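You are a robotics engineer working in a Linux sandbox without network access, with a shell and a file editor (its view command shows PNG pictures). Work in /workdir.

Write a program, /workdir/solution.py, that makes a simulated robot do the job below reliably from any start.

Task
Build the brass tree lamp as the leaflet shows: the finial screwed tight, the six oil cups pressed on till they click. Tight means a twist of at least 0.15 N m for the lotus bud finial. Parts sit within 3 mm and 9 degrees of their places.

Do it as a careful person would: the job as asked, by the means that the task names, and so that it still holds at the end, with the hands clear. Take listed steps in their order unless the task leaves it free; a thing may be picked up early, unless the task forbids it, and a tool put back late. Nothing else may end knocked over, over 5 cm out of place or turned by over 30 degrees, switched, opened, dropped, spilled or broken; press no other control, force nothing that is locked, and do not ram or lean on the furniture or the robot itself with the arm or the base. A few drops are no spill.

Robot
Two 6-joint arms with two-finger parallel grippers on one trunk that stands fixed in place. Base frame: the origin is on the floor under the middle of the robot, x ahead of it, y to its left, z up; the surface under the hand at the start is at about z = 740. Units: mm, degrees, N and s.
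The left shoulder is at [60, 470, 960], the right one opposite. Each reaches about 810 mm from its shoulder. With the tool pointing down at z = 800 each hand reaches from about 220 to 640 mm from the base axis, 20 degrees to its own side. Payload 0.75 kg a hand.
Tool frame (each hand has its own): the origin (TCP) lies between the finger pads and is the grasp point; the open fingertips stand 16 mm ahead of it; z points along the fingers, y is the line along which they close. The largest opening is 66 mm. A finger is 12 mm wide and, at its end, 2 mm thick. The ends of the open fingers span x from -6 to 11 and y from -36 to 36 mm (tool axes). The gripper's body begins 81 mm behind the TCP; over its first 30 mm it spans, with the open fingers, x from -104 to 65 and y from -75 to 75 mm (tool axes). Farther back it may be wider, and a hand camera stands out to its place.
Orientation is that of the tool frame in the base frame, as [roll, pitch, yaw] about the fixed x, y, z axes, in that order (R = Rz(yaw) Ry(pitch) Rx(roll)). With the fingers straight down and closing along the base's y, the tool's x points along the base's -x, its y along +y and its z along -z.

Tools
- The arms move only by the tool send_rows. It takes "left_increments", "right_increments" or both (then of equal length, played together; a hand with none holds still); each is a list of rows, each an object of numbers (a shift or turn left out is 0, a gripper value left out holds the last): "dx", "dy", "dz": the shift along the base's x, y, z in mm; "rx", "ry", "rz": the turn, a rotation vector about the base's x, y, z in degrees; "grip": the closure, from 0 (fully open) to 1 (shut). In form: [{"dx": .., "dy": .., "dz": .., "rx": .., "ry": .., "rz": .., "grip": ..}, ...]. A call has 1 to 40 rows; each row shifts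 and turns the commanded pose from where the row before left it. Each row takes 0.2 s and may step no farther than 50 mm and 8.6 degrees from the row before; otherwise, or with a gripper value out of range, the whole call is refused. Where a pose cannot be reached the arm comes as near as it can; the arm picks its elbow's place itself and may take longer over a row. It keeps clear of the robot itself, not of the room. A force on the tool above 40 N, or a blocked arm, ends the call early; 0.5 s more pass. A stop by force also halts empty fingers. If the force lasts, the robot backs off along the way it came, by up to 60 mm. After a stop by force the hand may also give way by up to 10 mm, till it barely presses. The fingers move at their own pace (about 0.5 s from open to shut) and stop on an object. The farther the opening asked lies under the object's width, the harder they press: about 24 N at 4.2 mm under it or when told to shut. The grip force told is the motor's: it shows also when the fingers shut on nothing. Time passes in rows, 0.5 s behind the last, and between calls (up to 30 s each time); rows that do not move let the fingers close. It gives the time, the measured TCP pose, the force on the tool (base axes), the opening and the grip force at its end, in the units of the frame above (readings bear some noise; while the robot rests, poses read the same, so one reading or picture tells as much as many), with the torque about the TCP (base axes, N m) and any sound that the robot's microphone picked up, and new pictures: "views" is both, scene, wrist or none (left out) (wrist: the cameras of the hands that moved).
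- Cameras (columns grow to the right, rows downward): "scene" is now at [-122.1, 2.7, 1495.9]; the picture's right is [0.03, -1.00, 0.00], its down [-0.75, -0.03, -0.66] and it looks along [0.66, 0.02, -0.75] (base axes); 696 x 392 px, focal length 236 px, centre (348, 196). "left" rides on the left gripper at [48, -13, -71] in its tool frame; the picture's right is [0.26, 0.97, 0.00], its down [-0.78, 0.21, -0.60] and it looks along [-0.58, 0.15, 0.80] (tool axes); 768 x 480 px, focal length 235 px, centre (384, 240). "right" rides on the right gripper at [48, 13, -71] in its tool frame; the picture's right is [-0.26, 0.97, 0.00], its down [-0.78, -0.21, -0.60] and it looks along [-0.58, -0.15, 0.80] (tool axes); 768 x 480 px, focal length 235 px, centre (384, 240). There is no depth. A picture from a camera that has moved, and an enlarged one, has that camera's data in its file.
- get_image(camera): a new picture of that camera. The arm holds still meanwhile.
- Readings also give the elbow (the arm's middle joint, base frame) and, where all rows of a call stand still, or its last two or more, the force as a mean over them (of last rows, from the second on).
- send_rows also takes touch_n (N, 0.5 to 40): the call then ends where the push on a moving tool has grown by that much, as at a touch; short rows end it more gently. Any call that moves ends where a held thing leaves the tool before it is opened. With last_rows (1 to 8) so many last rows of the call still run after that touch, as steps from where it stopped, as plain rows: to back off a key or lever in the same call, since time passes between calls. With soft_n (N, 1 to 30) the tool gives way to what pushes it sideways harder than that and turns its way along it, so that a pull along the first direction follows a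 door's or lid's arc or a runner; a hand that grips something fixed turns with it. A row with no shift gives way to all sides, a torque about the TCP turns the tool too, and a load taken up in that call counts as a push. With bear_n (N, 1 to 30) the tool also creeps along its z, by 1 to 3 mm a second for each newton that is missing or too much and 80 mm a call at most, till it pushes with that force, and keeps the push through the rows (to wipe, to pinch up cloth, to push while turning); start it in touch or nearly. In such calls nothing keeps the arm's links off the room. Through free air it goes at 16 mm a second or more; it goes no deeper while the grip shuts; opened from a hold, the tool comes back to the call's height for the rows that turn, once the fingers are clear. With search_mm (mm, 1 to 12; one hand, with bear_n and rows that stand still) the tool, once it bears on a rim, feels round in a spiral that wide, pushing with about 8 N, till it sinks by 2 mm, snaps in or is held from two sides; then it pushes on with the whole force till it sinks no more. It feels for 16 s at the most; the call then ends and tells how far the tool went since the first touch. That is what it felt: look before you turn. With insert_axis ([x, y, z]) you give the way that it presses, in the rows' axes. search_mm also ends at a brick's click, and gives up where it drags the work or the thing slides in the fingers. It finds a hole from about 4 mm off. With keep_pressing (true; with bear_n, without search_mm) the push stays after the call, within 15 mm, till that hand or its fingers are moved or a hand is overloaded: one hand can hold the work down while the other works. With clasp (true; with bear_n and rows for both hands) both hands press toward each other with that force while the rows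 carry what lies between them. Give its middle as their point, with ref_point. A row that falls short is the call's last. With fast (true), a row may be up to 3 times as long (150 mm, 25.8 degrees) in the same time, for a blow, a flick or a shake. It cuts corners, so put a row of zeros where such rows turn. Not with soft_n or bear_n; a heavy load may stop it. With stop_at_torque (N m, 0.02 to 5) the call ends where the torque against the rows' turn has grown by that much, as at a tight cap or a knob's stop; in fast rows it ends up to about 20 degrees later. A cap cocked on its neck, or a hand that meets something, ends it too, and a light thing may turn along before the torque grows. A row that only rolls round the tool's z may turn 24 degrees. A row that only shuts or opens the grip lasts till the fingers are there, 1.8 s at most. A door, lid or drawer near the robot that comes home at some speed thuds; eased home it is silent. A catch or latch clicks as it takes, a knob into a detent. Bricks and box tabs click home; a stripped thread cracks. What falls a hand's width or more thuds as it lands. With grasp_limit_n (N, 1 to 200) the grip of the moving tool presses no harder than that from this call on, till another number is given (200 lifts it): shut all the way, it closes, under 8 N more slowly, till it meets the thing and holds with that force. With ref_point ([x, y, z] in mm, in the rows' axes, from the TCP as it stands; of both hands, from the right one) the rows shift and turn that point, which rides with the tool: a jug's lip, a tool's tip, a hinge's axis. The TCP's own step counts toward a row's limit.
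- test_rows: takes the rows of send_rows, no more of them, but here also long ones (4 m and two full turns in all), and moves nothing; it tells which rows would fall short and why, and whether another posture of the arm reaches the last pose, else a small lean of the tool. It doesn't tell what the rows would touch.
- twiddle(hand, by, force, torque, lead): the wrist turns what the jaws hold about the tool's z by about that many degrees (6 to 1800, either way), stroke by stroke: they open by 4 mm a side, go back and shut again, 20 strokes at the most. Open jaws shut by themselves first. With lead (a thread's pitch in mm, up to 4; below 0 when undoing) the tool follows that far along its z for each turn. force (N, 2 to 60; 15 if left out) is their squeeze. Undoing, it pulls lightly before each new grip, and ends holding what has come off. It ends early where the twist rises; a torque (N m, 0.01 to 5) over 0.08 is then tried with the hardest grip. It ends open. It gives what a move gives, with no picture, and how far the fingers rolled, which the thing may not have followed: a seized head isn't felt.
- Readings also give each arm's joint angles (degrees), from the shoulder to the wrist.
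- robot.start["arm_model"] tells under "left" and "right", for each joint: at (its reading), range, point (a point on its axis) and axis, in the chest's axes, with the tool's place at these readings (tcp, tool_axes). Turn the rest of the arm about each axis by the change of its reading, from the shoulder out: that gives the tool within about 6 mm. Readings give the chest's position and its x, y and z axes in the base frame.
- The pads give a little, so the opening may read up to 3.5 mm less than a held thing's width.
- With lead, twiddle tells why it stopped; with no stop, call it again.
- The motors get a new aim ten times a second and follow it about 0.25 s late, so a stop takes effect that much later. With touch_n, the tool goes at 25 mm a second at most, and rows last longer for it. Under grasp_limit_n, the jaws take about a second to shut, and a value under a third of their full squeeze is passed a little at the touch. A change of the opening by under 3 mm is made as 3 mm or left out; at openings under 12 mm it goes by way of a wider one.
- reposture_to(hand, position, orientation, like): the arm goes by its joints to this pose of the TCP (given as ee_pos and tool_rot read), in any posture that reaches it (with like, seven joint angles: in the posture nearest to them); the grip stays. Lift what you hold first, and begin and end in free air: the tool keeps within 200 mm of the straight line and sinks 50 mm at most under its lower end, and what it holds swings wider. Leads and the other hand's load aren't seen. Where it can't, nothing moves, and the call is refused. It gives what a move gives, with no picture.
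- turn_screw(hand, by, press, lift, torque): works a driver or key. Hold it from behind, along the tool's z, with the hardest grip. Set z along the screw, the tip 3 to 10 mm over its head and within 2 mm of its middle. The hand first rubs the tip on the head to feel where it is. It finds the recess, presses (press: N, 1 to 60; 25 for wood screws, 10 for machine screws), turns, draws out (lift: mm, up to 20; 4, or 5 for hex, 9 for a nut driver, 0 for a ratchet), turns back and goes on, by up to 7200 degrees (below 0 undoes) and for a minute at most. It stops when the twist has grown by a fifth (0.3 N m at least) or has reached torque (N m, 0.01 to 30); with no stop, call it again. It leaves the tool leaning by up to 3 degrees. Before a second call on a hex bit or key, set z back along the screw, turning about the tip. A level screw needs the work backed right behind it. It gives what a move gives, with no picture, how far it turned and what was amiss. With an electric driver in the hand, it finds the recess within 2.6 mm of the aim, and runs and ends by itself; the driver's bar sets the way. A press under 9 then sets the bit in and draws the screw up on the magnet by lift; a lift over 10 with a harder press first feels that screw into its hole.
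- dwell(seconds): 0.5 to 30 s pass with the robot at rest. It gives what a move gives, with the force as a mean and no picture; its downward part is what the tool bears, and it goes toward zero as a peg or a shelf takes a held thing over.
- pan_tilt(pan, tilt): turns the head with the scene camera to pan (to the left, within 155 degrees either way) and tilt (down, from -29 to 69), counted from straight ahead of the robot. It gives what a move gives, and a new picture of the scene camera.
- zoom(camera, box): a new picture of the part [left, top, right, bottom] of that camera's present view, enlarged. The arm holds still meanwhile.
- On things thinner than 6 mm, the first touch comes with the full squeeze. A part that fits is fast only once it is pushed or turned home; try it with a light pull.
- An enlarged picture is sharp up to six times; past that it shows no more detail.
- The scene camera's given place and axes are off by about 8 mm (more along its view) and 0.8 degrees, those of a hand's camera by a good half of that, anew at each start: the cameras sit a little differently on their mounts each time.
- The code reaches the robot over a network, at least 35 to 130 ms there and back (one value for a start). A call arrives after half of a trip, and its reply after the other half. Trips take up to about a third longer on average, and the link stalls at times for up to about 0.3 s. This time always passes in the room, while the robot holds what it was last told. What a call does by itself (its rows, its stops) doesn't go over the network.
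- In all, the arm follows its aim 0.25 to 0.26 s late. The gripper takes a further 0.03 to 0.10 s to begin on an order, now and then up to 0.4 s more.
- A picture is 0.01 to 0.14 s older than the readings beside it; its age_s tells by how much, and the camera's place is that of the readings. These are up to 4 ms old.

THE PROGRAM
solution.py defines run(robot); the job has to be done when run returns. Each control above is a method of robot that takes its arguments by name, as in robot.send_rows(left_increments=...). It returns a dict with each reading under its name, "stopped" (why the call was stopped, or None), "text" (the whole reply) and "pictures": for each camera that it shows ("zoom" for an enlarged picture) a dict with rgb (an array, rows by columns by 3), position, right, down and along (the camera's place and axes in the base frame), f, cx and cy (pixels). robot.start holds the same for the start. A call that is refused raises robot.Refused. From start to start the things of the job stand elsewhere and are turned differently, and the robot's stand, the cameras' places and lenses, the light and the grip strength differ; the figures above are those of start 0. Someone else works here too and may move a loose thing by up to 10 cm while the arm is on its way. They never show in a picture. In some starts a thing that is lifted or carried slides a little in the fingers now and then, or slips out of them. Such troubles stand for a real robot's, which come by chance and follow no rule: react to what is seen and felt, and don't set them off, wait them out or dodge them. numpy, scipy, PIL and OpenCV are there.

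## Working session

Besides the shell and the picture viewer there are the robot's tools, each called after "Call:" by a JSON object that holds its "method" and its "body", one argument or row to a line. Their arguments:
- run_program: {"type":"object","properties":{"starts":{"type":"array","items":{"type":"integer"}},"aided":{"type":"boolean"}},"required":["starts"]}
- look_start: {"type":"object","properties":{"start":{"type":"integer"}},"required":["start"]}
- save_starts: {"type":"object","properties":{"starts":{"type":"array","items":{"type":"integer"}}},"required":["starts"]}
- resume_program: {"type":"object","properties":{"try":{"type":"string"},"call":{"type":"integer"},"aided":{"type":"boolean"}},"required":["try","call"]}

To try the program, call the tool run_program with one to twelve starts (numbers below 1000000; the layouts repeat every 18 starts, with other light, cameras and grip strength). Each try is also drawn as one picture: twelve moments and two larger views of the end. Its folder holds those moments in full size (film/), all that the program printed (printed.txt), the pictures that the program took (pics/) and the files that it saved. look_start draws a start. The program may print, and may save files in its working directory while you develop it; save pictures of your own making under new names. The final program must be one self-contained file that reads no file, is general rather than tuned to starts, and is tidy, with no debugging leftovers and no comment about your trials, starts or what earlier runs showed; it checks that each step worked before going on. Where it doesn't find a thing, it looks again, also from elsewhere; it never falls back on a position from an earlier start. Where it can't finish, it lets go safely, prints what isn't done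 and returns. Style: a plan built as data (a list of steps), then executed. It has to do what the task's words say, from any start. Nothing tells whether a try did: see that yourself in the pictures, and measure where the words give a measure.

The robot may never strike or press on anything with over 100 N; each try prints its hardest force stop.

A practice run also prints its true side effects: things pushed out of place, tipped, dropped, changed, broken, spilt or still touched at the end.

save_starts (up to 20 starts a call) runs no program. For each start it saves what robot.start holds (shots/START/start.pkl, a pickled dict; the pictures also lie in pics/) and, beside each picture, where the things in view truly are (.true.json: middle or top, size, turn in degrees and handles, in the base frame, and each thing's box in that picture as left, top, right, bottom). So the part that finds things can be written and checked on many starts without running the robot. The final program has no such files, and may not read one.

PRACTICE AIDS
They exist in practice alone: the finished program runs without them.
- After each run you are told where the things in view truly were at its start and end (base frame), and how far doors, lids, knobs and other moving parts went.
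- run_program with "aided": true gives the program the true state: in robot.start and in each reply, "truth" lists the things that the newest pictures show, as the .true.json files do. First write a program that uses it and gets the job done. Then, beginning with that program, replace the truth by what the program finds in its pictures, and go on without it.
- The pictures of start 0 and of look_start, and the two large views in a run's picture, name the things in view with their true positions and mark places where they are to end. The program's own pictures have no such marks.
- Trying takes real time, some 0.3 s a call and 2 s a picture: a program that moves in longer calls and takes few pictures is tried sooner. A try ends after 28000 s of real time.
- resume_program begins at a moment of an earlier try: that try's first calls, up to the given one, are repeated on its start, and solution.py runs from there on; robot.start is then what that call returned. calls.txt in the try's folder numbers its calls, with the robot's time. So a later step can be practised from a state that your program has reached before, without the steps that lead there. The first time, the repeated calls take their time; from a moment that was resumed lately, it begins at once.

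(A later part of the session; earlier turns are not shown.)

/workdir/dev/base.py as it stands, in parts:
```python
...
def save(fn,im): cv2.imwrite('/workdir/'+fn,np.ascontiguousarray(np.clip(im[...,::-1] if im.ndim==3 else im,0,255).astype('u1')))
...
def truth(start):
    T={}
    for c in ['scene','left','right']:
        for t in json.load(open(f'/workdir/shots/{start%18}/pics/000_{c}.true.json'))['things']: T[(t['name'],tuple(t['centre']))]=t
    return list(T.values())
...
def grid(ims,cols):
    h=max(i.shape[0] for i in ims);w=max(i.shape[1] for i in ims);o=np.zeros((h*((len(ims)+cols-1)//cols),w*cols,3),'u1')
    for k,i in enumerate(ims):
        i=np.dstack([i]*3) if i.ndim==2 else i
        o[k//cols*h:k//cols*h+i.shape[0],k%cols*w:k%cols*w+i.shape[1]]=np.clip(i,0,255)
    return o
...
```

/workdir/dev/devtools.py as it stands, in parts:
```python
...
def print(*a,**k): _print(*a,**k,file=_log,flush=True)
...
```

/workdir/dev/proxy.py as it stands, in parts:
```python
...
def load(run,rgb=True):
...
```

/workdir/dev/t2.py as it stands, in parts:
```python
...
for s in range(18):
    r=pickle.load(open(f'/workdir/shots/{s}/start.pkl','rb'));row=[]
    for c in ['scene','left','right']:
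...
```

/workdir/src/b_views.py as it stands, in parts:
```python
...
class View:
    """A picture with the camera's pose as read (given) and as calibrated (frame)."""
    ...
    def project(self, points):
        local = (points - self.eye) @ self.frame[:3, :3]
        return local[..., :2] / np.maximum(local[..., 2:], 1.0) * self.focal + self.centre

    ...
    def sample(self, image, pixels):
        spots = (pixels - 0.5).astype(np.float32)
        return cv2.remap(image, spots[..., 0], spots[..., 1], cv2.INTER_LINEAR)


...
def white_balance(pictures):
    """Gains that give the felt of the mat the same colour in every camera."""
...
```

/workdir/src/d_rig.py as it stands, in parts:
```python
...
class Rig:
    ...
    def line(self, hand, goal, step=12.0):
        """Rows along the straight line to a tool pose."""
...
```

```bash
cd /workdir; cat src/e_shapes.py src/f_fitting.py src/g_survey.py
```

```text
# ---------------------------------------------------------------- shapes
# Every shape is a set of convex pieces. A part's z runs up the lamp's axis from its underside.

def ring(radius, height, wave=0.0, lobes=0, count=30):
    angles = np.arange(count) * 2 * np.pi / count
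    radii = radius + wave * np.cos(lobes * angles)
    return np.column_stack([radii * np.cos(angles), radii * np.sin(angles), np.full(count, height)])


def lathe(*profile, count=30):
    return np.concatenate([ring(radius, height, count=count) for radius, height in profile])


def block(xs, ys, zs):
    return np.array([[x, y, z] for x in xs for y in ys for z in zs], float)


def tube(start, end, radius):
    along = unit(np.subtract(end, start))
    across = unit(np.cross(along, X if abs(along[0]) < 0.1 else Y))
    circle = ring(radius, 0, count=10)[:, :2] @ np.array([across, np.cross(along, across)])
    return np.concatenate([circle + start, circle + end])


def surface_points(piece, spacing):
    """Points all over a convex piece, about that far apart."""
    points = []
    for a, b, c in piece[ConvexHull(piece).simplices]:
        count = int(2 * max(length(b - a), length(c - a), length(c - b)) / spacing) + 1
        i, j = np.nonzero(np.add.outer(np.arange(count + 1), np.arange(count + 1)) <= count)
        points.append(a + np.outer(i, b - a) / count + np.outer(j, c - a) / count)
    points = np.concatenate([piece] + points)
    return points[np.unique(np.floor(points / spacing + 0.5), axis=0, return_index=True)[1]]


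class Shape:
    def __init__(self, pieces, rests=((0, 0),), period=0):
        """rests: (pitch, roll) of each way that it can lie; period: the turn after which it looks the same."""
        self.pieces, self.rests, self.period = pieces, rests, period
        self.corners = np.concatenate(pieces)
        self.height = self.corners[:, 2].max()
        self.middle = Z * self.height / 2
        self.radius = np.linalg.norm(self.corners - self.middle, axis=1).max()

    @cached_property
    def points(self):
        return np.concatenate([surface_points(piece, 4.0) for piece in self.pieces])

    @cached_property
    def planes(self):
        sets = [np.unique(ConvexHull(piece).equations.round(4), axis=0) for piece in self.pieces]
        return np.concatenate(sets), np.cumsum([0] + [len(planes) for planes in sets[:-1]])

    def distances(self, points):
        """How far each point is from each piece; a little too small beside edges, negative inside."""
        planes, starts = self.planes
        return np.maximum.reduceat(points @ planes[:, :3].T + planes[:, 3], starts, axis=1)


def cross_arm(reach):
    pieces = [block((-12, 12), (-12, 12), (0, 16))]
    stretch = (reach - 12) / 43.5
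    bends = [(12, 10.8), (12 + 9 * stretch, 11.2), (12 + 26 * stretch, 4.1), (reach - 8 * stretch, 3.9),
             (reach, 9)]
    for side in (1, -1):
        pieces += [tube((side * x0, 0, z0), (side * x1, 0, z1), 3.3)
                   for (x0, z0), (x1, z1) in zip(bends, bends[1:])]
        pieces += [lathe(*profile, count=16) + X * side * reach for profile in (
            ((4.5, 8.5), (10, 13.3), (10, 16)), ((3.3, 16), (3.3, 23.5), (2.2, 25)))]
    return Shape(pieces, ((0, 0), (0, 90), (0, 140)), 180)


PEG_REACH = {"long arm": 103.5, "middle arm": 79.5, "short arm": 55.5}
SHAPES = {
    "foot": Shape([lathe((63.5, 0), (63.5, 3), (50, 10), (30, 17), count=48), lathe((30, 17), (15, 27.5)),
                   lathe((15, 27.5), (15, 32))]),
    "drip plate": Shape([np.concatenate([ring(47.5, 0, count=48), ring(56.3, 12.5, count=48)]),
                         lathe((11.7, 2), (11.7, 18))], ((0, 0), (175, 0))),
    "bead": Shape([lathe((10.8, 0), (11.8, 0.8), (11.8, 3), (10.2, 5)),
                   lathe((10.2, 5), (13.4, 8.8), (13.4, 17.2), (10.2, 21)),
                   lathe((10.2, 21), (11.8, 23), (11.8, 25.2), (10.8, 26))], ((0, 0), (90, 0))),
    "top bowl": Shape([np.concatenate([ring(25.5, 0), ring(33.8, 12, 1.7, 5, 40)]),
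                       lathe((11.2, 2), (11.2, 16))], ((0, 0), (173, 0)), 72),
    "finial": Shape([lathe((11.5, 0), (11.5, 2.5), (8, 5.5)),
                     lathe((8, 5.5), (13.3, 14), (13.3, 26), (3.2, 40)),
                     lathe((3.2, 40), (0.8, 46))], ((90, 0), (120, 0), (0, 0))),
    "cup": Shape([lathe((11, 0), (11, 1.7), (7.5, 5)), lathe((7.5, 5), (7.5, 9)),
                  lathe((7.5, 9), (15.8, 14.3), (17.8, 17.5), (18.7, 21.5), (18.7, 27.2))],
                 ((0, 0), (70, 0), (180, 0))),
    **{kind: cross_arm(reach) for kind, reach in PEG_REACH.items()}}
ROD_HALF, ROD_SHOULDER, STUD_RADIUS, ROD_TOP = 4.5, 211.0, 2.9, 230.0
ROD = Shape([block((-ROD_HALF, ROD_HALF), (-ROD_HALF, ROD_HALF), (32, ROD_SHOULDER)),
             lathe((STUD_RADIUS, ROD_SHOULDER), (STUD_RADIUS, ROD_TOP), count=12)])
FINGER_SECTIONS = (  # z, x from and to, inner and outer face beyond half the opening
    (16, -1, 9, 0, 2.5), (-30, -19, 17, 4.5, 24), (-50, -28, 27, 6.5, 30), (-74, -22, 22, 7, 30))


@lru_cache(maxsize=None)
def gripper(hand, width):
    """The fingers (the first four pieces), rail, motor, camera mounts and wrist, in the tool's frame."""
    pieces = []
    for side in (1, -1):
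        sections = [block((x0, x1), (side * (width / 2 + inner), side * (width / 2 + outer)), (z,))
                    for z, x0, x1, inner, outer in FINGER_SECTIONS]
        pieces += [np.concatenate(sections[:2]), np.concatenate(sections[1:])]
    outline = [(-40, -113), (-60, -110), (-100, -93), (-111, -97), (-119, -119), (-78, -140), (-40, -135)]
    cube = [(42, -83), (56, -69), (66, -82), (49, -95)]
    return Shape(pieces + [
        np.concatenate([block((-18, 22), (-76, 76), (-72,)), block((-30, 30), (-76, 76), (-96, -104))]),
        block((-41, 22), (-30, 30), (-85, -205)),
        np.array([[x, y, z] for x, z in outline for y in (-25, 25)], float),
        np.array([[x, -SIDE[hand] * y, z] for x, z in cube + [(20, -84), (20, -91)] for y in (2, 25)], float)])


class Thing:
    """A shape at a pose."""

    def __init__(self, kind, frame, shape=None):
        self.kind, self.frame, self.shape = kind, frame, shape or SHAPES[kind]

    @property
    def middle(self):
        return apply(self.frame, self.shape.middle)

    @property
    def tilt(self):
        return angle(self.frame[:3, 2], Z)

    def corners(self):
        return apply(self.frame, self.shape.corners)

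    def points(self):
        return apply(self.frame, self.shape.points)


# ---------------------------------------------------------------- fitting shapes to pictures

def brassiness(rgb):
    """From 0 for felt, wood and grey to 1 for brass."""
    red, green, blue = np.moveaxis(rgb, -1, 0)
    yellow = (0.74 * green - 0.076 * red - blue) / (0.16 * green + 5)
    glint = np.minimum((green - 185) / 25, (np.minimum(red, green) - blue - 22) / 15)
    return np.clip(np.maximum(yellow, glint), 0, 1).astype(np.float32)


def hulls(thing, view, nearer_than=np.inf):
    """The outline of each piece in a view, as points in space and as pixels."""
    corners = thing.corners()
    pixels, depths, first = view.project(corners), view.depth(corners), 0
    for piece in thing.shape.pieces:
        span = np.s_[first:first + len(piece)]
        first += len(piece)
        if 3 < depths[span].min() < nearer_than:
            order = cv2.convexHull(pixels[span].astype(np.float32), returnPoints=False)[:, 0]
            yield corners[span][order], pixels[span][order]


def fill(mask, polygons):
    for polygon in polygons:
        cv2.fillConvexPoly(mask, np.clip((polygon - 0.5) * 8, -1e6, 1e6).round().astype(np.int32), 1, shift=3)
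    return mask


def cover(view, things, nearer_than=np.inf):
    mask = np.zeros(view.rgb.shape[:2], np.uint8)
    return fill(mask, (pixels for thing in things for _, pixels in hulls(thing, view, nearer_than)))


def clear_sight(view, thing, others):
    """Where in a view neither the robot stands before a thing nor another thing before or behind it."""
    depth = view.depth(thing.middle)
    mask = cover(view, others) | cover(view, view.robot, depth + 5)
    return 1 - cv2.dilate(mask, np.ones((2 * int(1.5 * view.focal / depth) + 3,) * 2, np.uint8))


def outline(thing, view, clear):
    """Points along the visible silhouette, with their outward directions in the picture."""
    scale = view.focal / view.depth(thing.middle)
    spacing = max(2.0, scale * (0.7 + thing.shape.radius / 50))
    pieces, points, normals = list(hulls(thing, view)), [np.zeros((0, 3))], [np.zeros((0, 2))]
    for corners, pixels in pieces:
        sides = np.roll(pixels, -1, axis=0) - pixels
        marks = np.concatenate([[0], np.cumsum(np.linalg.norm(sides, axis=1))])
        places = np.interp(np.arange(spacing / 2, marks[-1], spacing), marks, np.arange(len(marks)))
        side, share = places.astype(int), places[:, None] % 1
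        points.append(corners[side] * (1 - share) + np.roll(corners, -1, axis=0)[side] * share)
        normals.append(unit(sides[side, ::-1] * [1, -1]))
    points, normals = np.concatenate(points), np.concatenate(normals)
    outside = view.project(points) + normals * max(1.5, 0.6 * scale)
    keep = view.inside(outside, 3 * scale + 1)
    columns, rows = outside[keep].astype(int).T
    body = fill(np.zeros_like(clear), (pixels for _, pixels in pieces))
    keep[keep] = (body[rows, columns] == 0) & (clear[rows, columns] > 0)
    return points[keep], normals[keep]


def edge_offsets(view, points, normals, reach):
    """How far outward (mm) the brass ends at each point of an outline, and whether it ends there at all."""
    scale = view.focal / view.depth(points)[:, None]
    step = max(0.7 / scale.mean(), reach / 12)
    offsets = np.arange(-int(reach / step) - 4, int(reach / step) + 5) * step
    brass = view.sample(view.brass, view.project(points)[:, None] + normals[:, None] * (offsets * scale)[..., None])
    drop = (brass[:, :-4] + brass[:, 1:-3] - brass[:, 3:-1] - brass[:, 4:]) / 2
    best = 1 + (drop * np.exp(-0.5 * (offsets[2:-2] / reach) ** 2))[:, 1:-1].argmax(axis=1)
    before, at, after = (drop[np.arange(len(best)), best + shift] for shift in (-1, 0, 1))
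    between_samples = np.clip((after - before) / np.maximum(2 * (2 * at - before - after), 1e-3), -0.5, 0.5)
    return offsets[2:-2][best] + between_samples * step, at > 0.3


def edge_slopes(view, points, normals, middle):
    """How each outline point moves outward with a shift (mm) or a turn (degrees) about the middle."""
    flat = (view.project(points) - view.centre) / view.focal
    outward = np.column_stack([normals, -(flat * normals).sum(axis=1)]) @ view.frame[:3, :3].T
    return np.column_stack([outward, np.radians(np.cross(points - middle, outward))])


class Fit:
    """A thing's pose, refined on the edges of its silhouette in several views."""

    def __init__(self, thing, views, others, doubt, reaches=(5, 3, 2, 1.2)):
        """doubt: how far the given pose may be off, as three shifts and three turns in base axes."""
        views = [view for view in views if view.shows(thing.middle, thing.shape.radius)]
        clears = [clear_sight(view, thing, others) for view in views]
        self.thing = Thing(thing.kind, thing.frame, thing.shape)
        view_doubt = [0.25 + 0.0006 * view.depth(thing.middle) for view in views]
        prior = np.concatenate([doubt, np.repeat(view_doubt, 2)]) ** -2.0
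        self.found = self.sought = 0
        self.spread = np.array(doubt, float)
        values = np.zeros(len(prior))
        for reach in reaches:
            slopes, offsets, grains, self.sought = [], [], [], 0
            for index, (view, clear) in enumerate(zip(views, clears)):
                points, normals = outline(self.thing, view, clear)
                if len(points) >= 5:
                    offset, seen = edge_offsets(view, points, normals, reach)
                    slope = np.zeros((len(points), len(prior)))
                    slope[:, :6] = edge_slopes(view, points, normals, self.thing.middle)
                    slope[:, 6 + 2 * index:8 + 2 * index] = normals
                    slopes.append(slope[seen])
                    offsets.append(offset[seen] + slope[seen, :6] @ values[:6])
                    grains.append(np.full(seen.sum(), 0.3 + 0.4 * view.depth(thing.middle) / view.focal))
                    self.sought += len(points)
            if not slopes:
                return
            slope, offset, grain = map(np.concatenate, (slopes, offsets, grains))
            for tolerance in (reach, reach / 2, reach / 3, reach / 3):
                miss = offset - slope @ values
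                trust = 0.3 / grain ** 2 / (1 + (miss / np.maximum(tolerance, grain)) ** 2) ** 2
                normal = (slope.T * trust) @ slope + np.diag(prior)
                values = np.linalg.solve(normal, (slope.T * trust) @ offset)
            self.thing.frame = shifted(turned(thing.frame, values[3:6], thing.middle), values[:3])
            self.found = np.exp(-0.5 * ((offset - slope @ values) / (1.3 * grain)) ** 2).sum()
            self.spread = np.sqrt(np.diag(np.linalg.inv(normal))[:6])

    @property
    def support(self):
        """The share of the outline that the pictures bear out."""
        return self.found / (self.sought + 15)


# ---------------------------------------------------------------- finding the parts on the table

STOCK = {"foot": 1, "drip plate": 1, "long arm": 1, "middle arm": 1, "short arm": 1, "top bowl": 1,
         "cup": 6, "bead": 4, "finial": 1}
SURVEY_STEP, SURVEY_HEIGHT = 2.0, 758.0


class Mat:
    def __init__(self, scene_views):
        box = mat_box(top_view(scene_views, table_points(2.0, MAT), 8))
        self.corners = (TABLE_AREA[0] + 2.0 * cv2.boxPoints(box)[:, ::-1]).astype(np.float32)
        self.centre, sides = self.corners.mean(axis=0), self.corners[[1, 3]] - self.corners[0]
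        self.axes, self.half = unit(sides), np.linalg.norm(sides, axis=1) / 2 + 3
        self.rim = np.concatenate([np.linspace([*a, MAT], [*b, MAT], int(length(b - a) / 4))
                                   for a, b in zip(self.corners, np.roll(self.corners, 1, axis=0))])

    def inset(self, points):
        """How far inside the mat's edge points lie."""
        return (self.half - np.abs((points[..., :2] - self.centre) @ self.axes.T)).min(axis=-1)

    def floor(self, points):
        return np.where(self.inset(points) > 0, MAT, TABLE)

    def lay(self, kind, spot, yaw, rest=(0, 0)):
        """A part lying with its middle over a spot."""
        shape, axes = SHAPES[kind], turn(Z * yaw) @ turn(Y * rest[0]) @ turn(X * rest[1])
        lowest = ((shape.corners - shape.middle) @ axes[2]).min()
        middle = np.array([spot[0], spot[1], self.floor(np.asarray(spot)) - lowest])
        return Thing(kind, pose(middle - axes @ shape.middle, axes))

    def gap(self, thing):
        """How far a thing's lowest point is above what it lies on."""
        corners = thing.corners()
        return (corners[:, 2] - self.floor(corners)).min()


def ways_to_lie(kind):
    """(rest, yaws) for each way that a part can lie."""
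    shape = SHAPES[kind]
    for rest in shape.rests:
        period = shape.period if rest == (0, 0) else 180 if kind == "bead" else 360
        step = 400 / shape.radius if kind in PEG_REACH else 24 if rest != (0, 0) or period > 30 else 12
        yield rest, np.arange(0, period, step) if period and rest[0] < 170 else [0]


def best_match(thing, view, evidence, origin):
    """Slides a thing over the top view: its best score, and its pose there."""
    flats = [(view.hit(pixels, SURVEY_HEIGHT)[:, :2] - origin) / SURVEY_STEP for _, pixels in hulls(thing, view)]
    if not flats:
        return -np.inf, thing
    low, high = np.floor(np.concatenate(flats).min(axis=0)), np.ceil(np.concatenate(flats).max(axis=0))
    if np.any(high - low >= evidence.shape):
        return -np.inf, thing
    stamp = fill(np.zeros((high - low + 1).astype(int), np.uint8), [(flat - low + 0.5)[:, ::-1] for flat in flats])
    score = cv2.matchTemplate(evidence, stamp.astype(np.float32), cv2.TM_CCORR)
    cell = np.unravel_index(score.argmax(), score.shape)
    return score[cell], Thing(thing.kind, shifted(thing.frame, [*((cell - low) * SURVEY_STEP), 0]))


def rest_fit(thing, views, others, mat):
    """Fits a part that lies on the table; at the mat's edge it may lean."""
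    corners = mat.inset(thing.corners())
    on_edge = corners.min() < 6 and corners.max() > -6
    doubt = [5, 5, 6, 15, 15, 20] if on_edge else [5, 5, 1, 5, 5, 20]
    fit = Fit(thing, views, others, doubt, (8, 6, 4, 3, 2, 1.2) if on_edge else (5, 3, 2, 1.2))
    if abs(mat.gap(fit.thing)) > (6 if on_edge else 3):
        fit.found /= 2
    return fit


def identify(spot, view, evidence, origin, views, others, kinds, mat):
    """The fit of the kind of part, and way to lie, that explains a patch of brass best."""
    guesses = []
    for kind in kinds:
        for rest, yaws in ways_to_lie(kind):
            matches = sorted((best_match(mat.lay(kind, spot, yaw, rest), view, evidence, origin) for yaw in yaws),
                             key=lambda match: -match[0])
            guesses += [(score, mat.lay(kind, thing.middle, 0, rest), thing) for score, thing in matches[:3]]
    top = max(score for score, _, _ in guesses)
    fits = [rest_fit(Thing(thing.kind, shifted(thing.frame, Z * (laid.middle[2] - thing.middle[2]))),
                     views, others, mat)
            for score, laid, thing in guesses if score > max(0.55 * top, 40)]
    return max(fits, key=lambda fit: fit.support, default=None)


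def survey(spotters, views, known, wanted, mat):
    """Finds parts of the wanted kinds as brass that the known things don't explain.

    The spotters are pictures from one place, in which to spot them; all views serve to tell them apart."""
    points, view = table_points(SURVEY_STEP, SURVEY_HEIGHT), spotters[0]
    colours = top_view(spotters, points, 3 * SURVEY_STEP)
    brass, unseen = brassiness(colours), colours.sum(axis=-1) == 0

    def shadow(things):
        flats = [(view.hit(pixels, SURVEY_HEIGHT)[:, :2] - TABLE_AREA[0]) / SURVEY_STEP + 0.5
                 for thing in things for _, pixels in hulls(thing, view) if view.rays(pixels)[:, 2].max() < -0.1]
        return grown(fill(np.zeros(brass.shape, np.uint8), [flat[:, ::-1] for flat in flats]), 1)

    found, tried = [], np.zeros(brass.shape, bool)
    while True:
        things = known + [fit.thing for fit in found]
        evidence = np.where(shadow(things + view.robot) | unseen, -0.15, 2 * brass - 1).astype(np.float32)
        solid = cv2.morphologyEx(np.uint8((evidence > 0) & ~tried), cv2.MORPH_OPEN, np.ones((2, 2)))
        count, labels, stats, centres = cv2.connectedComponentsWithStats(solid)
        if count < 2 or stats[1:, cv2.CC_STAT_AREA].max() < 60:
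            break
        label = 1 + stats[1:, cv2.CC_STAT_AREA].argmax()
        left, top, wide, high, _ = stats[label]
        row, column = max(top - 30, 0), max(left - 30, 0)
        window = np.s_[row:top + high + 30, column:left + wide + 30]
        near = grown(labels[window] == label, 3)
        fit = identify(TABLE_AREA[0] + centres[label, ::-1] * SURVEY_STEP, view,
                       np.where(near, evidence[window], np.minimum(evidence[window], 0.2)),
                       TABLE_AREA[0] + np.array([row, column]) * SURVEY_STEP, views, things, wanted, mat)
        if DEBUG: print(stats[label,4],fit and (fit.thing.kind,fit.thing.middle.round(),round(fit.thing.tilt),round(fit.support,2),fit.sought))
        if fit and fit.support > 0.3 and (shadow([fit.thing]) & (labels == label)).sum() > 30:
            found.append(fit)
            if fit.thing.kind == "foot":
                known = known + [Thing("rod", fit.thing.frame, ROD)]
        else:
            tried |= labels == label
    return found
```

```bash
cd /workdir; cat build.py dev/proxy.py dev/base.py dev/devtools.py dev/t1.py dev/t5.py dev/exp1.py dev/exp5.py; ls runs; ls shots
```

```text
import sys,glob,re
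src=''.join(open(f).read() for f in sorted(glob.glob('/workdir/src/*.py')))
if len(sys.argv)>1:
    src+='\n'+open('/workdir/dev/devtools.py').read()+'\n'+open('/workdir/dev/'+sys.argv[1]+'.py').read()
else:
    src=''.join(l for l in src.splitlines(True) if 'DEBUG' not in l)
open('/workdir/solution.py','w').write(src)
import pickle, time, cv2, os, numpy as np
class Proxy:
    """records every call and its pictures (own/NNN_cam.png)"""
    def __init__(s,robot):
        s._r=robot;s.start=robot.start;s.Refused=robot.Refused;s._f=open('log.pkl','wb');s._n=0;os.makedirs('own',exist_ok=True);s._rec('start',{},robot.start,0)
    def _rec(s,name,kw,r,dt):
        r=dict(r);pics=r.get('pictures') or {};r['pictures']={}
        for c,p in pics.items():
            fn='own/%04d_%s.png'%(s._n,c);cv2.imwrite(fn,np.ascontiguousarray(p['rgb'][...,::-1]),[cv2.IMWRITE_PNG_COMPRESSION,1]);r['pictures'][c]=dict(p,rgb=fn)
        pickle.dump(dict(n=s._n,name=name,kw=kw,r=r,dt=dt),s._f);s._f.flush()
    def note(s,name,**kw): pickle.dump(dict(n=s._n,name=name,note=kw),s._f);s._f.flush()
    def __getattr__(s,name):
        fn=getattr(s._r,name)
        def call(**kw):
            t=time.time();r=fn(**kw);s._n+=1;s._rec(name,kw,r,time.time()-t);return r
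        return call
def load(run,rgb=True):
    import glob
    d=sorted(glob.glob(f'/workdir/runs/{run}')+glob.glob(f'/workdir/runs/{run}_*'))[0];L=[]
    with open(d+'/log.pkl','rb') as f:
        while True:
            try: L.append(pickle.load(f))
            except (EOFError,pickle.UnpicklingError): break
    nums=iter(sorted({f[:3] for f in os.listdir(d+'/pics')})) if os.path.isdir(d+'/pics') else None
    for e in L:
        pics=e.get('r',{}).get('pictures',{})
        if pics and not os.path.isdir(d+'/own'): k=next(nums)
        for p in pics.values():
            p['file']=d+'/'+p['rgb'] if p['rgb'].startswith('own') else d+'/pics/'+k+p['rgb'][3:]
            if rgb: p['rgb']=cv2.imread(p['file'])[...,::-1].copy()
    return L
import sys,glob,pickle,json,time
sys.path.insert(0,'/workdir/dev')
for _f in sorted(glob.glob('/workdir/src/*.py')): exec(compile(open(_f).read(),_f,'exec'))
from proxy import load
np.set_printoptions(precision=2,suppress=True,linewidth=200)
import os
if os.path.exists("/workdir/m.png") and "keep" not in sys.argv: os.remove("/workdir/m.png")
def save(fn,im): cv2.imwrite('/workdir/'+fn,np.ascontiguousarray(np.clip(im[...,::-1] if im.ndim==3 else im,0,255).astype('u1')))
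def rd(r,h): return pose(r[h+'_ee_pos'],Rotation.from_euler('xyz',r[h+'_tool_rot'],degrees=True).as_matrix())
def truth(start):
    T={}
    for c in ['scene','left','right']:
        for t in json.load(open(f'/workdir/shots/{start%18}/pics/000_{c}.true.json'))['things']: T[(t['name'],tuple(t['centre']))]=t
    return list(T.values())
def views_of(L):
    ch={h:Chain(h,L[0]['r']) for h in HANDS};V=[];last=None;gains={c:white_balance([p['rgb']]) for c,p in L[0]['r']['pictures'].items()}
    for e in L:
        if 'r' not in e: continue
        if 'left_ee_pos' in e['r']: last=e['r']
        for c,p in e['r']['pictures'].items():
            cam=e['kw']['camera'] if c=='zoom' else c
            q=None if cam=='scene' else ch[cam].nearest(rd(last,cam),np.delete(last[cam+'_joint angles'],2)*ch[cam].signs)
            v=View(cam,p,gains[cam],q);v.zoom=c=='zoom';v.n=e['n'];v.file=p['file'];v.reading=last;V.append(v)
    return ch,V
def grid(ims,cols):
    h=max(i.shape[0] for i in ims);w=max(i.shape[1] for i in ims);o=np.zeros((h*((len(ims)+cols-1)//cols),w*cols,3),'u1')
    for k,i in enumerate(ims):
        i=np.dstack([i]*3) if i.ndim==2 else i
        o[k//cols*h:k//cols*h+i.shape[0],k%cols*w:k%cols*w+i.shape[1]]=np.clip(i,0,255)
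    return o
def snaps(run,pat='*'):
    out={}
    for f in sorted(glob.glob(f'/workdir/runs/{run}/v_{pat}.pkl')):
        v=View.__new__(View);v.__dict__=pickle.load(open(f,'rb'));v.rgb=v.rgb.astype('f4');out[f.split('/v_')[1][:-4]]=v
    return out
from scipy.optimize import least_squares
KIND={'tree lamp foot':'foot','brass drip plate':'drip plate','brass spacer bead':'bead','long cross arm':'long arm','middle cross arm':'middle arm','short cross arm':'short arm','brass top bowl':'top bowl','lotus bud finial':'finial','brass oil cup':'cup'}
def draw(v,things,size=None,crop=None,colour=(255,0,255)):
    im=np.clip((v.rgb/255)**.8*255,0,255).astype('u1');k=2;im=cv2.resize(im,None,fx=k,fy=k)
    for t in things:
        m=fill(np.zeros(im.shape[:2],'u1'),(p*k for _,p in hulls(t,v)));cv2.drawContours(im,cv2.findContours(m,cv2.RETR_LIST,cv2.CHAIN_APPROX_NONE)[0],-1,colour if t.kind not in('gripper','links') else (0,255,255),1)
    if crop is not None:
        c=v.project(crop[0])*k;r=crop[1]*v.focal/v.depth(crop[0])*k;M=np.array([[1,0,-c[0]+r],[0,1,-c[1]+r]])*size/(2*r)
        return cv2.warpAffine(im,M,(size,size),flags=cv2.INTER_AREA)
    return im if size is None else cv2.resize(im,size,interpolation=cv2.INTER_AREA)
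class Replay:
    """a Rig fed from a log"""
    def __init__(s,run):
        s.L=load(run);s.start=s.L[0]['r'];s.rig=Rig(s);f=f'/workdir/runs/{run}/cal.pkl'
        s.rig.calibration.joints,s.rig.calibration.mounts=pickle.load(open(f if os.path.exists(f) else f'/workdir/runs/007_{run[4:]}/cal.pkl','rb'));s.V=[]
        for e in s.L[1:]:
            if 'r' not in e: continue
            if 'left_ee_pos' in e['r']: [a.read(e['r']) for a in s.rig.arms.values()]
            for c,p in e['r']['pictures'].items():
                v=s.rig.view(e['kw']['camera'] if c=='zoom' else c,p);v.n=e['n'];v.zoom=c=='zoom';v.tools={h:s.rig.tool(h) for h in HANDS};s.V.append(v)
import sys,os,pickle,time,json,traceback
sys.path.insert(0,'/workdir/dev')
from proxy import Proxy
np.set_printoptions(precision=2,suppress=True,linewidth=200)
START=int(os.getcwd().split('start')[-1].split('_')[0])
_log=open('log.txt','w');_print=print
def print(*a,**k): _print(*a,**k,file=_log,flush=True)
def cached_rig(robot):
    rig=Rig(Proxy(robot));rig.calibration.joints,rig.calibration.mounts=pickle.load(open(f'/workdir/runs/007_start{START}/cal.pkl','rb'));return rig
def snap(rig,name,view,**kw):
    if view is not None: pickle.dump(dict(view.__dict__,rgb=np.clip(view.rgb,0,255).astype('u1'),tools={h:rig.tool(h) for h in HANDS},widths={h:rig.arms[h].width for h in HANDS},**kw),open(f'v_{name}.pkl','wb'))
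    else: print('no view',name)
    return view
def go(rig,pace=1,**goals):
    r=rig.play({h:rig.sweep(h,[rig.arms[h].chain.solutions(t)[0] for t in (T if isinstance(T,list) else [T])],pace) for h,T in goals.items()})
    if r['stopped']: print('STOPPED',r['stopped'])
    return r
def P(x,y,z,az,lean,roll=0): return pose([x,y,z],tool_axes(az,lean)@turn(Z*roll))
def true_things():
    T={}
    for c in ['scene','left','right']:
        for t in json.load(open(f'/workdir/shots/{START%18}/pics/000_{c}.true.json'))['things']: T[(t['name'],tuple(t['centre']))]=t
    return list(T.values())
def tell(rig,*names):
    r=rig.call('get_image',camera='scene');T=r.get('truth') or []
    if isinstance(T,dict): T=T.get('things') or T.get('scene') or T
    out=[t for t in T if any(n in t['name'] for n in names)]
    print('  truth',[(t['name'][-9:],t['centre'],t['yaw'],t['tilt']) for t in out if 'foot' in t['name'] or t['centre'][2]>770]);return out
def brief(r): return {k:v for k,v in r.items() if k not in('pictures','text','truth') and not any(s in k for s in('joint','elbow','chest','head','ee_pos','tool_rot','time_s')) and v is not None}
def qs(rig,h,T): return rig.arms[h].chain.solutions(T)[0].round()
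def where(rig,name,near):
    T=[t for t in rig.call('get_image',camera='scene')['truth'] if name in t['name']];return min(T,key=lambda t:length(np.subtract(t['centre'],near)))
from base import *
import base
base.DEBUG=1
for run in sys.argv[1:]:
    L=load(run);ch,V=views_of(L)
    S=[v for v in V if v.camera=='scene' and v.zoom];H=[v for v in V if v.camera!='scene' and v.n>0]
    c=Calibration(ch);t=time.time();print(c.fit(S,H),time.time()-t)
    pickle.dump((c.joints,c.mounts),open(f'/workdir/runs/{run}/cal.pkl','wb'))
from base import *
import base
def compare(found,start,quiet=False):
    out=[]
    for t in truth(start):
        f=min(found,key=lambda f:length((f.thing.middle-t['centre'])[:2]));d=f.thing.middle-t['centre'];k=KIND[t['name']]
        if k=='foot': d[2]+=99
        bad=k!=f.thing.kind or length(d)>3 or (abs(f.thing.tilt-t['tilt'])>8 and not(k=='bead' and abs(180-f.thing.tilt-t['tilt'])<8))
        if bad or not quiet: print('BAD' if bad else '   ',k,t['centre'],t['tilt'],'|',f.thing.kind,d.round(1),round(f.thing.tilt,1),round(f.support,2),round(wrap(bearing(f.thing.frame[:3,0])-t['yaw'],180),1) if 'arm' in k else '')
if __name__=='__main__':
  ims=[]
  for run in sys.argv[1:]:
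    R=Replay(run);S=[v for v in R.V if v.camera=='scene' and v.zoom];H=[v for v in R.V if v.camera!='scene' and v.n in(13,14)]
    mat=Mat(S);t=time.time();F=survey(S,S+H,[],list(STOCK),mat);print(len(F),time.time()-t);compare(F,int(run.split('start')[1]),len(sys.argv)>2)
    print([(f.thing.kind,round(f.support,2)) for f in F])
sys.path.insert(0,'/workdir/dev')
from proxy import Proxy
def rd(r,h): return pose(r[h+'_ee_pos'],Rotation.from_euler('xyz',r[h+'_tool_rot'],degrees=True).as_matrix())
def run(robot):
    robot=Proxy(robot);r=robot.start
    ch={h:Chain(h,r) for h in HANDS}
    aim={h:ch[h].nearest(rd(r,h),np.delete(r[h+'_joint angles'],2)*ch[h].signs) for h in HANDS}
    def go(x,y,z,az,lean,**kw):
        G={h:ch[h].solutions(pose([x,y*SIDE[h],z],tool_axes(az*SIDE[h],lean)))[0] for h in HANDS}
        for n in range(1,39):
            P={h:[ch[h].forward(aim[h]+(G[h]-aim[h])*t/n) for t in range(n+1)] for h in HANDS}
            R={h:[np.r_[(b-a)[:3,3],turn_between(a,b)] for a,b in zip(P[h],P[h][1:])] for h in HANDS}
            if all(length(v[:3])<45 and length(v[3:])<8.4 for h in HANDS for v in R[h]): break
        aim.update(G)
        r=robot.send_rows(**{h+'_increments':[dict(zip(('dx','dy','dz','rx','ry','rz'),map(float,v))) for v in R[h]]+[{'dx':0}]*2 for h in HANDS},**kw)
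        print(n,min(p[2,3] for p in P['left']).round(),r['stopped'],[(ch[h].nearest(rd(r,h),G[h])-G[h]).round(1) for h in HANDS],[k for k in r if 'reach' in k]);return r
    go(280,480,1080,0,0)
    r=robot.pan_tilt(pan=0,tilt=50);p=r['pictures']['scene']
    for x in (650,370):
        for y in (430,0,-430):
            v=np.array([x,y,750])-p['position'];d=v@p['along'];u=p['cx']+p['f']*(v@p['right'])/d;w=p['cy']+p['f']*(v@p['down'])/d
            hw=348*p['f']/(1.3*d);hh=hw*392/696
            robot.zoom(camera='scene',box=[float(u-hw),float(w-hh),float(u+hw),float(w+hh)])
    for P in [(240,450,900,50,-20),(460,400,870,20,55),(540,190,1040,45,45),(430,170,1050,30,-20),(400,180,1030,-50,10),(380,400,1030,-50,10),(540,440,870,-120,-20),(570,380,870,-100,55),(590,350,870,-45,55),(380,360,900,-20,10),(290,470,900,-60,45)]:
        go(*P,views='wrist')
    go(280,480,1080,0,0)
def run(robot):
    rig=cached_rig(robot)
    go(rig,left=P(280,480,1080,0,0),right=P(280,-480,1080,0,0));rig.turn_head(0,50)
    def pick(h,c,az,lean,w):
        T=P(*c,az,lean);print('pick',h,c,qs(rig,h,T));go(rig,**{h:[shifted(T,Z*120),shifted(T,Z*40)]});rig.grip(h,w);rig.settle(h,shifted(T,Z*10),1.5,rest=3);rig.settle(h,T,.8,rest=3)
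        print('  width',rig.grip(h,0),(rig.tool(h)-T)[:3,3]);got=rig.tool(h);rig.settle(h,shifted(T,Z*60),3);print('  width',rig.arms[h].width);return got
    def put(h,T,w):
        go(rig,**{h:[shifted(T,Z*150),shifted(T,Z*40)]});rig.settle(h,shifted(T,Z*10),1.5,rest=3);rig.settle(h,T,1,rest=3);rig.grip(h,w);rig.settle(h,shifted(T,Z*60),3)
    def show(name,got,c,poses,r):
        off=apply(inverse(got),c)
        for i,T in enumerate(poses):
            print(qs(rig,'right',T));go(rig,right=T);rig.play({'right':[rig.joints('right')]},rest=3);p=apply(rig.tool('right'),[off])
            for cam in('left','right','scene'): snap(rig,f'{name}{i}_{cam}',rig.zoom(cam,p,r),got=got,c=c)
    W=P(330,130,960,-100,80);print(qs(rig,'left',W));go(rig,left=W)
    got=pick('right',[590,-155,771],0,55,45);show('plate',got,[590,-155,758],[P(380,-90,975,90,55),P(380,-90,975,10,55)],62);put('right',got,45)
    got=pick('right',[584,-285,769.5],-15,50,42);show('bowl',got,[584,-285,757],[P(380,-90,975,90,50),P(380,-90,975,10,50)],40);put('right',got,42)
    got=pick('right',[584,-368,762],90,0,45);show('finial',got,[584,-368,762],[P(380,-90,975,0,0),P(380,-90,975,90,90),P(380,-90,975,10,90)],30);put('right',got,45)
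    got=pick('right',[466,-262,777],-10,40,55);show('cup',got,[466,-262,762],[P(380,-90,975,90,40),P(380,-90,1030,10,40)],26)
    go(rig,left=[P(330,250,950,-60,30),P(380,150,800,-10,80)]);print(rig.joints('left'));snap(rig,'foot',rig.zoom('left',np.array([[529,3,770.]]),66))
    go(rig,left=[P(380,150,900,-10,60),P(380,150,810,-80,80)]);print(rig.joints('left'));snap(rig,'foot2',rig.zoom('left',np.array([[529,3,770.]]),66));snap(rig,'long',rig.zoom('left',np.array([[510,145,760.]]),66))
002_start5
003_start5
004_start5
005_start1
005_start5
006_start1
006_start2
006_start3
006_start5
007_start10
007_start16
007_start3
007_start5
008_start5
009_start5
010_start5
011_start5
012_start5
013_start5
0
1
10
11
12
13
14
15
16
17
2
3
4
5
6
7
8
9
```

View /workdir/start0/pics/000_scene.png

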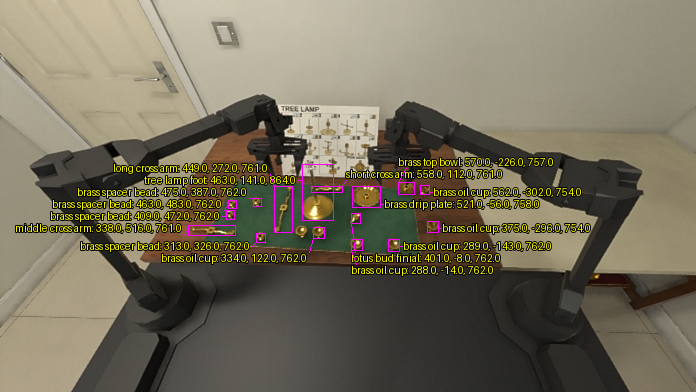

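```bash
cd /workdir/dev; cat > t6.py <<'E'
from base import *
for s in (0,2,3,7):
    for t in truth(s):
        if t['tilt']>3: print(s,{k:v for k,v in t.items() if k!='box'})
ims=[]
for s in range(18):
    st=pickle.load(open(f'/workdir/shots/{s}/start.pkl','rb'));p=st['pictures']['scene'];v=View('scene',p,white_balance([p['rgb']]))
    rows,cols=np.indices((200,330));pts=np.dstack([950-rows*4.0,660-cols*4.0,np.full(rows.shape,745.)])
    im=v.sample(v.rgb,v.project(pts)).copy()
    for x in (300,700): cv2.line(im,(0,(950-x)//4),(12,(950-x)//4),(255,0,0));cv2.line(im,(318,(950-x)//4),(330,(950-x)//4),(255,0,0))
    cv2.putText(im,str(s),(2,12),0,.5,(255,0,0));ims.append(im)
save('m.png',grid(ims,4))
E
python3 t6.py
```

```text
0 {'name': 'lotus bud finial', 'centre': [401.0, -8.0, 762.0], 'size': [27.0, 27.0, 46.0], 'yaw': 142.0, 'tilt': 90, 'foot_top_z': [749.0, 776.0]}
2 {'name': 'brass top bowl', 'centre': [417.0, -390.0, 754.0], 'size': [68.0, 68.0, 16.0], 'yaw': -8.0, 'tilt': 14, 'foot_top_z': [737.0, 770.0]}
2 {'name': 'lotus bud finial', 'centre': [411.0, -116.0, 762.0], 'size': [27.0, 27.0, 46.0], 'yaw': 167.0, 'tilt': 90, 'foot_top_z': [749.0, 776.0]}
2 {'name': 'brass oil cup', 'centre': [635.0, -368.0, 755.0], 'size': [38.0, 36.0, 27.0], 'yaw': -76.0, 'tilt': 68, 'foot_top_z': [726.0, 784.0]}
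3 {'name': 'brass spacer bead', 'centre': [349.0, 454.0, 752.0], 'size': [27.0, 27.0, 26.0], 'yaw': -5.0, 'tilt': 90, 'foot_top_z': [735.0, 770.0]}
3 {'name': 'lotus bud finial', 'centre': [311.0, -316.0, 762.0], 'size': [27.0, 27.0, 46.0], 'yaw': 174.0, 'tilt': 90, 'foot_top_z': [749.0, 776.0]}
7 {'name': 'middle cross arm', 'centre': [375.0, 515.0, 756.0], 'size': [179.0, 24.0, 25.0], 'yaw': -152.0, 'tilt': 5, 'foot_top_z': [736.0, 776.0]}
7 {'name': 'lotus bud finial', 'centre': [297.0, -242.0, 762.0], 'size': [27.0, 27.0, 46.0], 'yaw': -57.0, 'tilt': 90, 'foot_top_z': [749.0, 776.0]}
```

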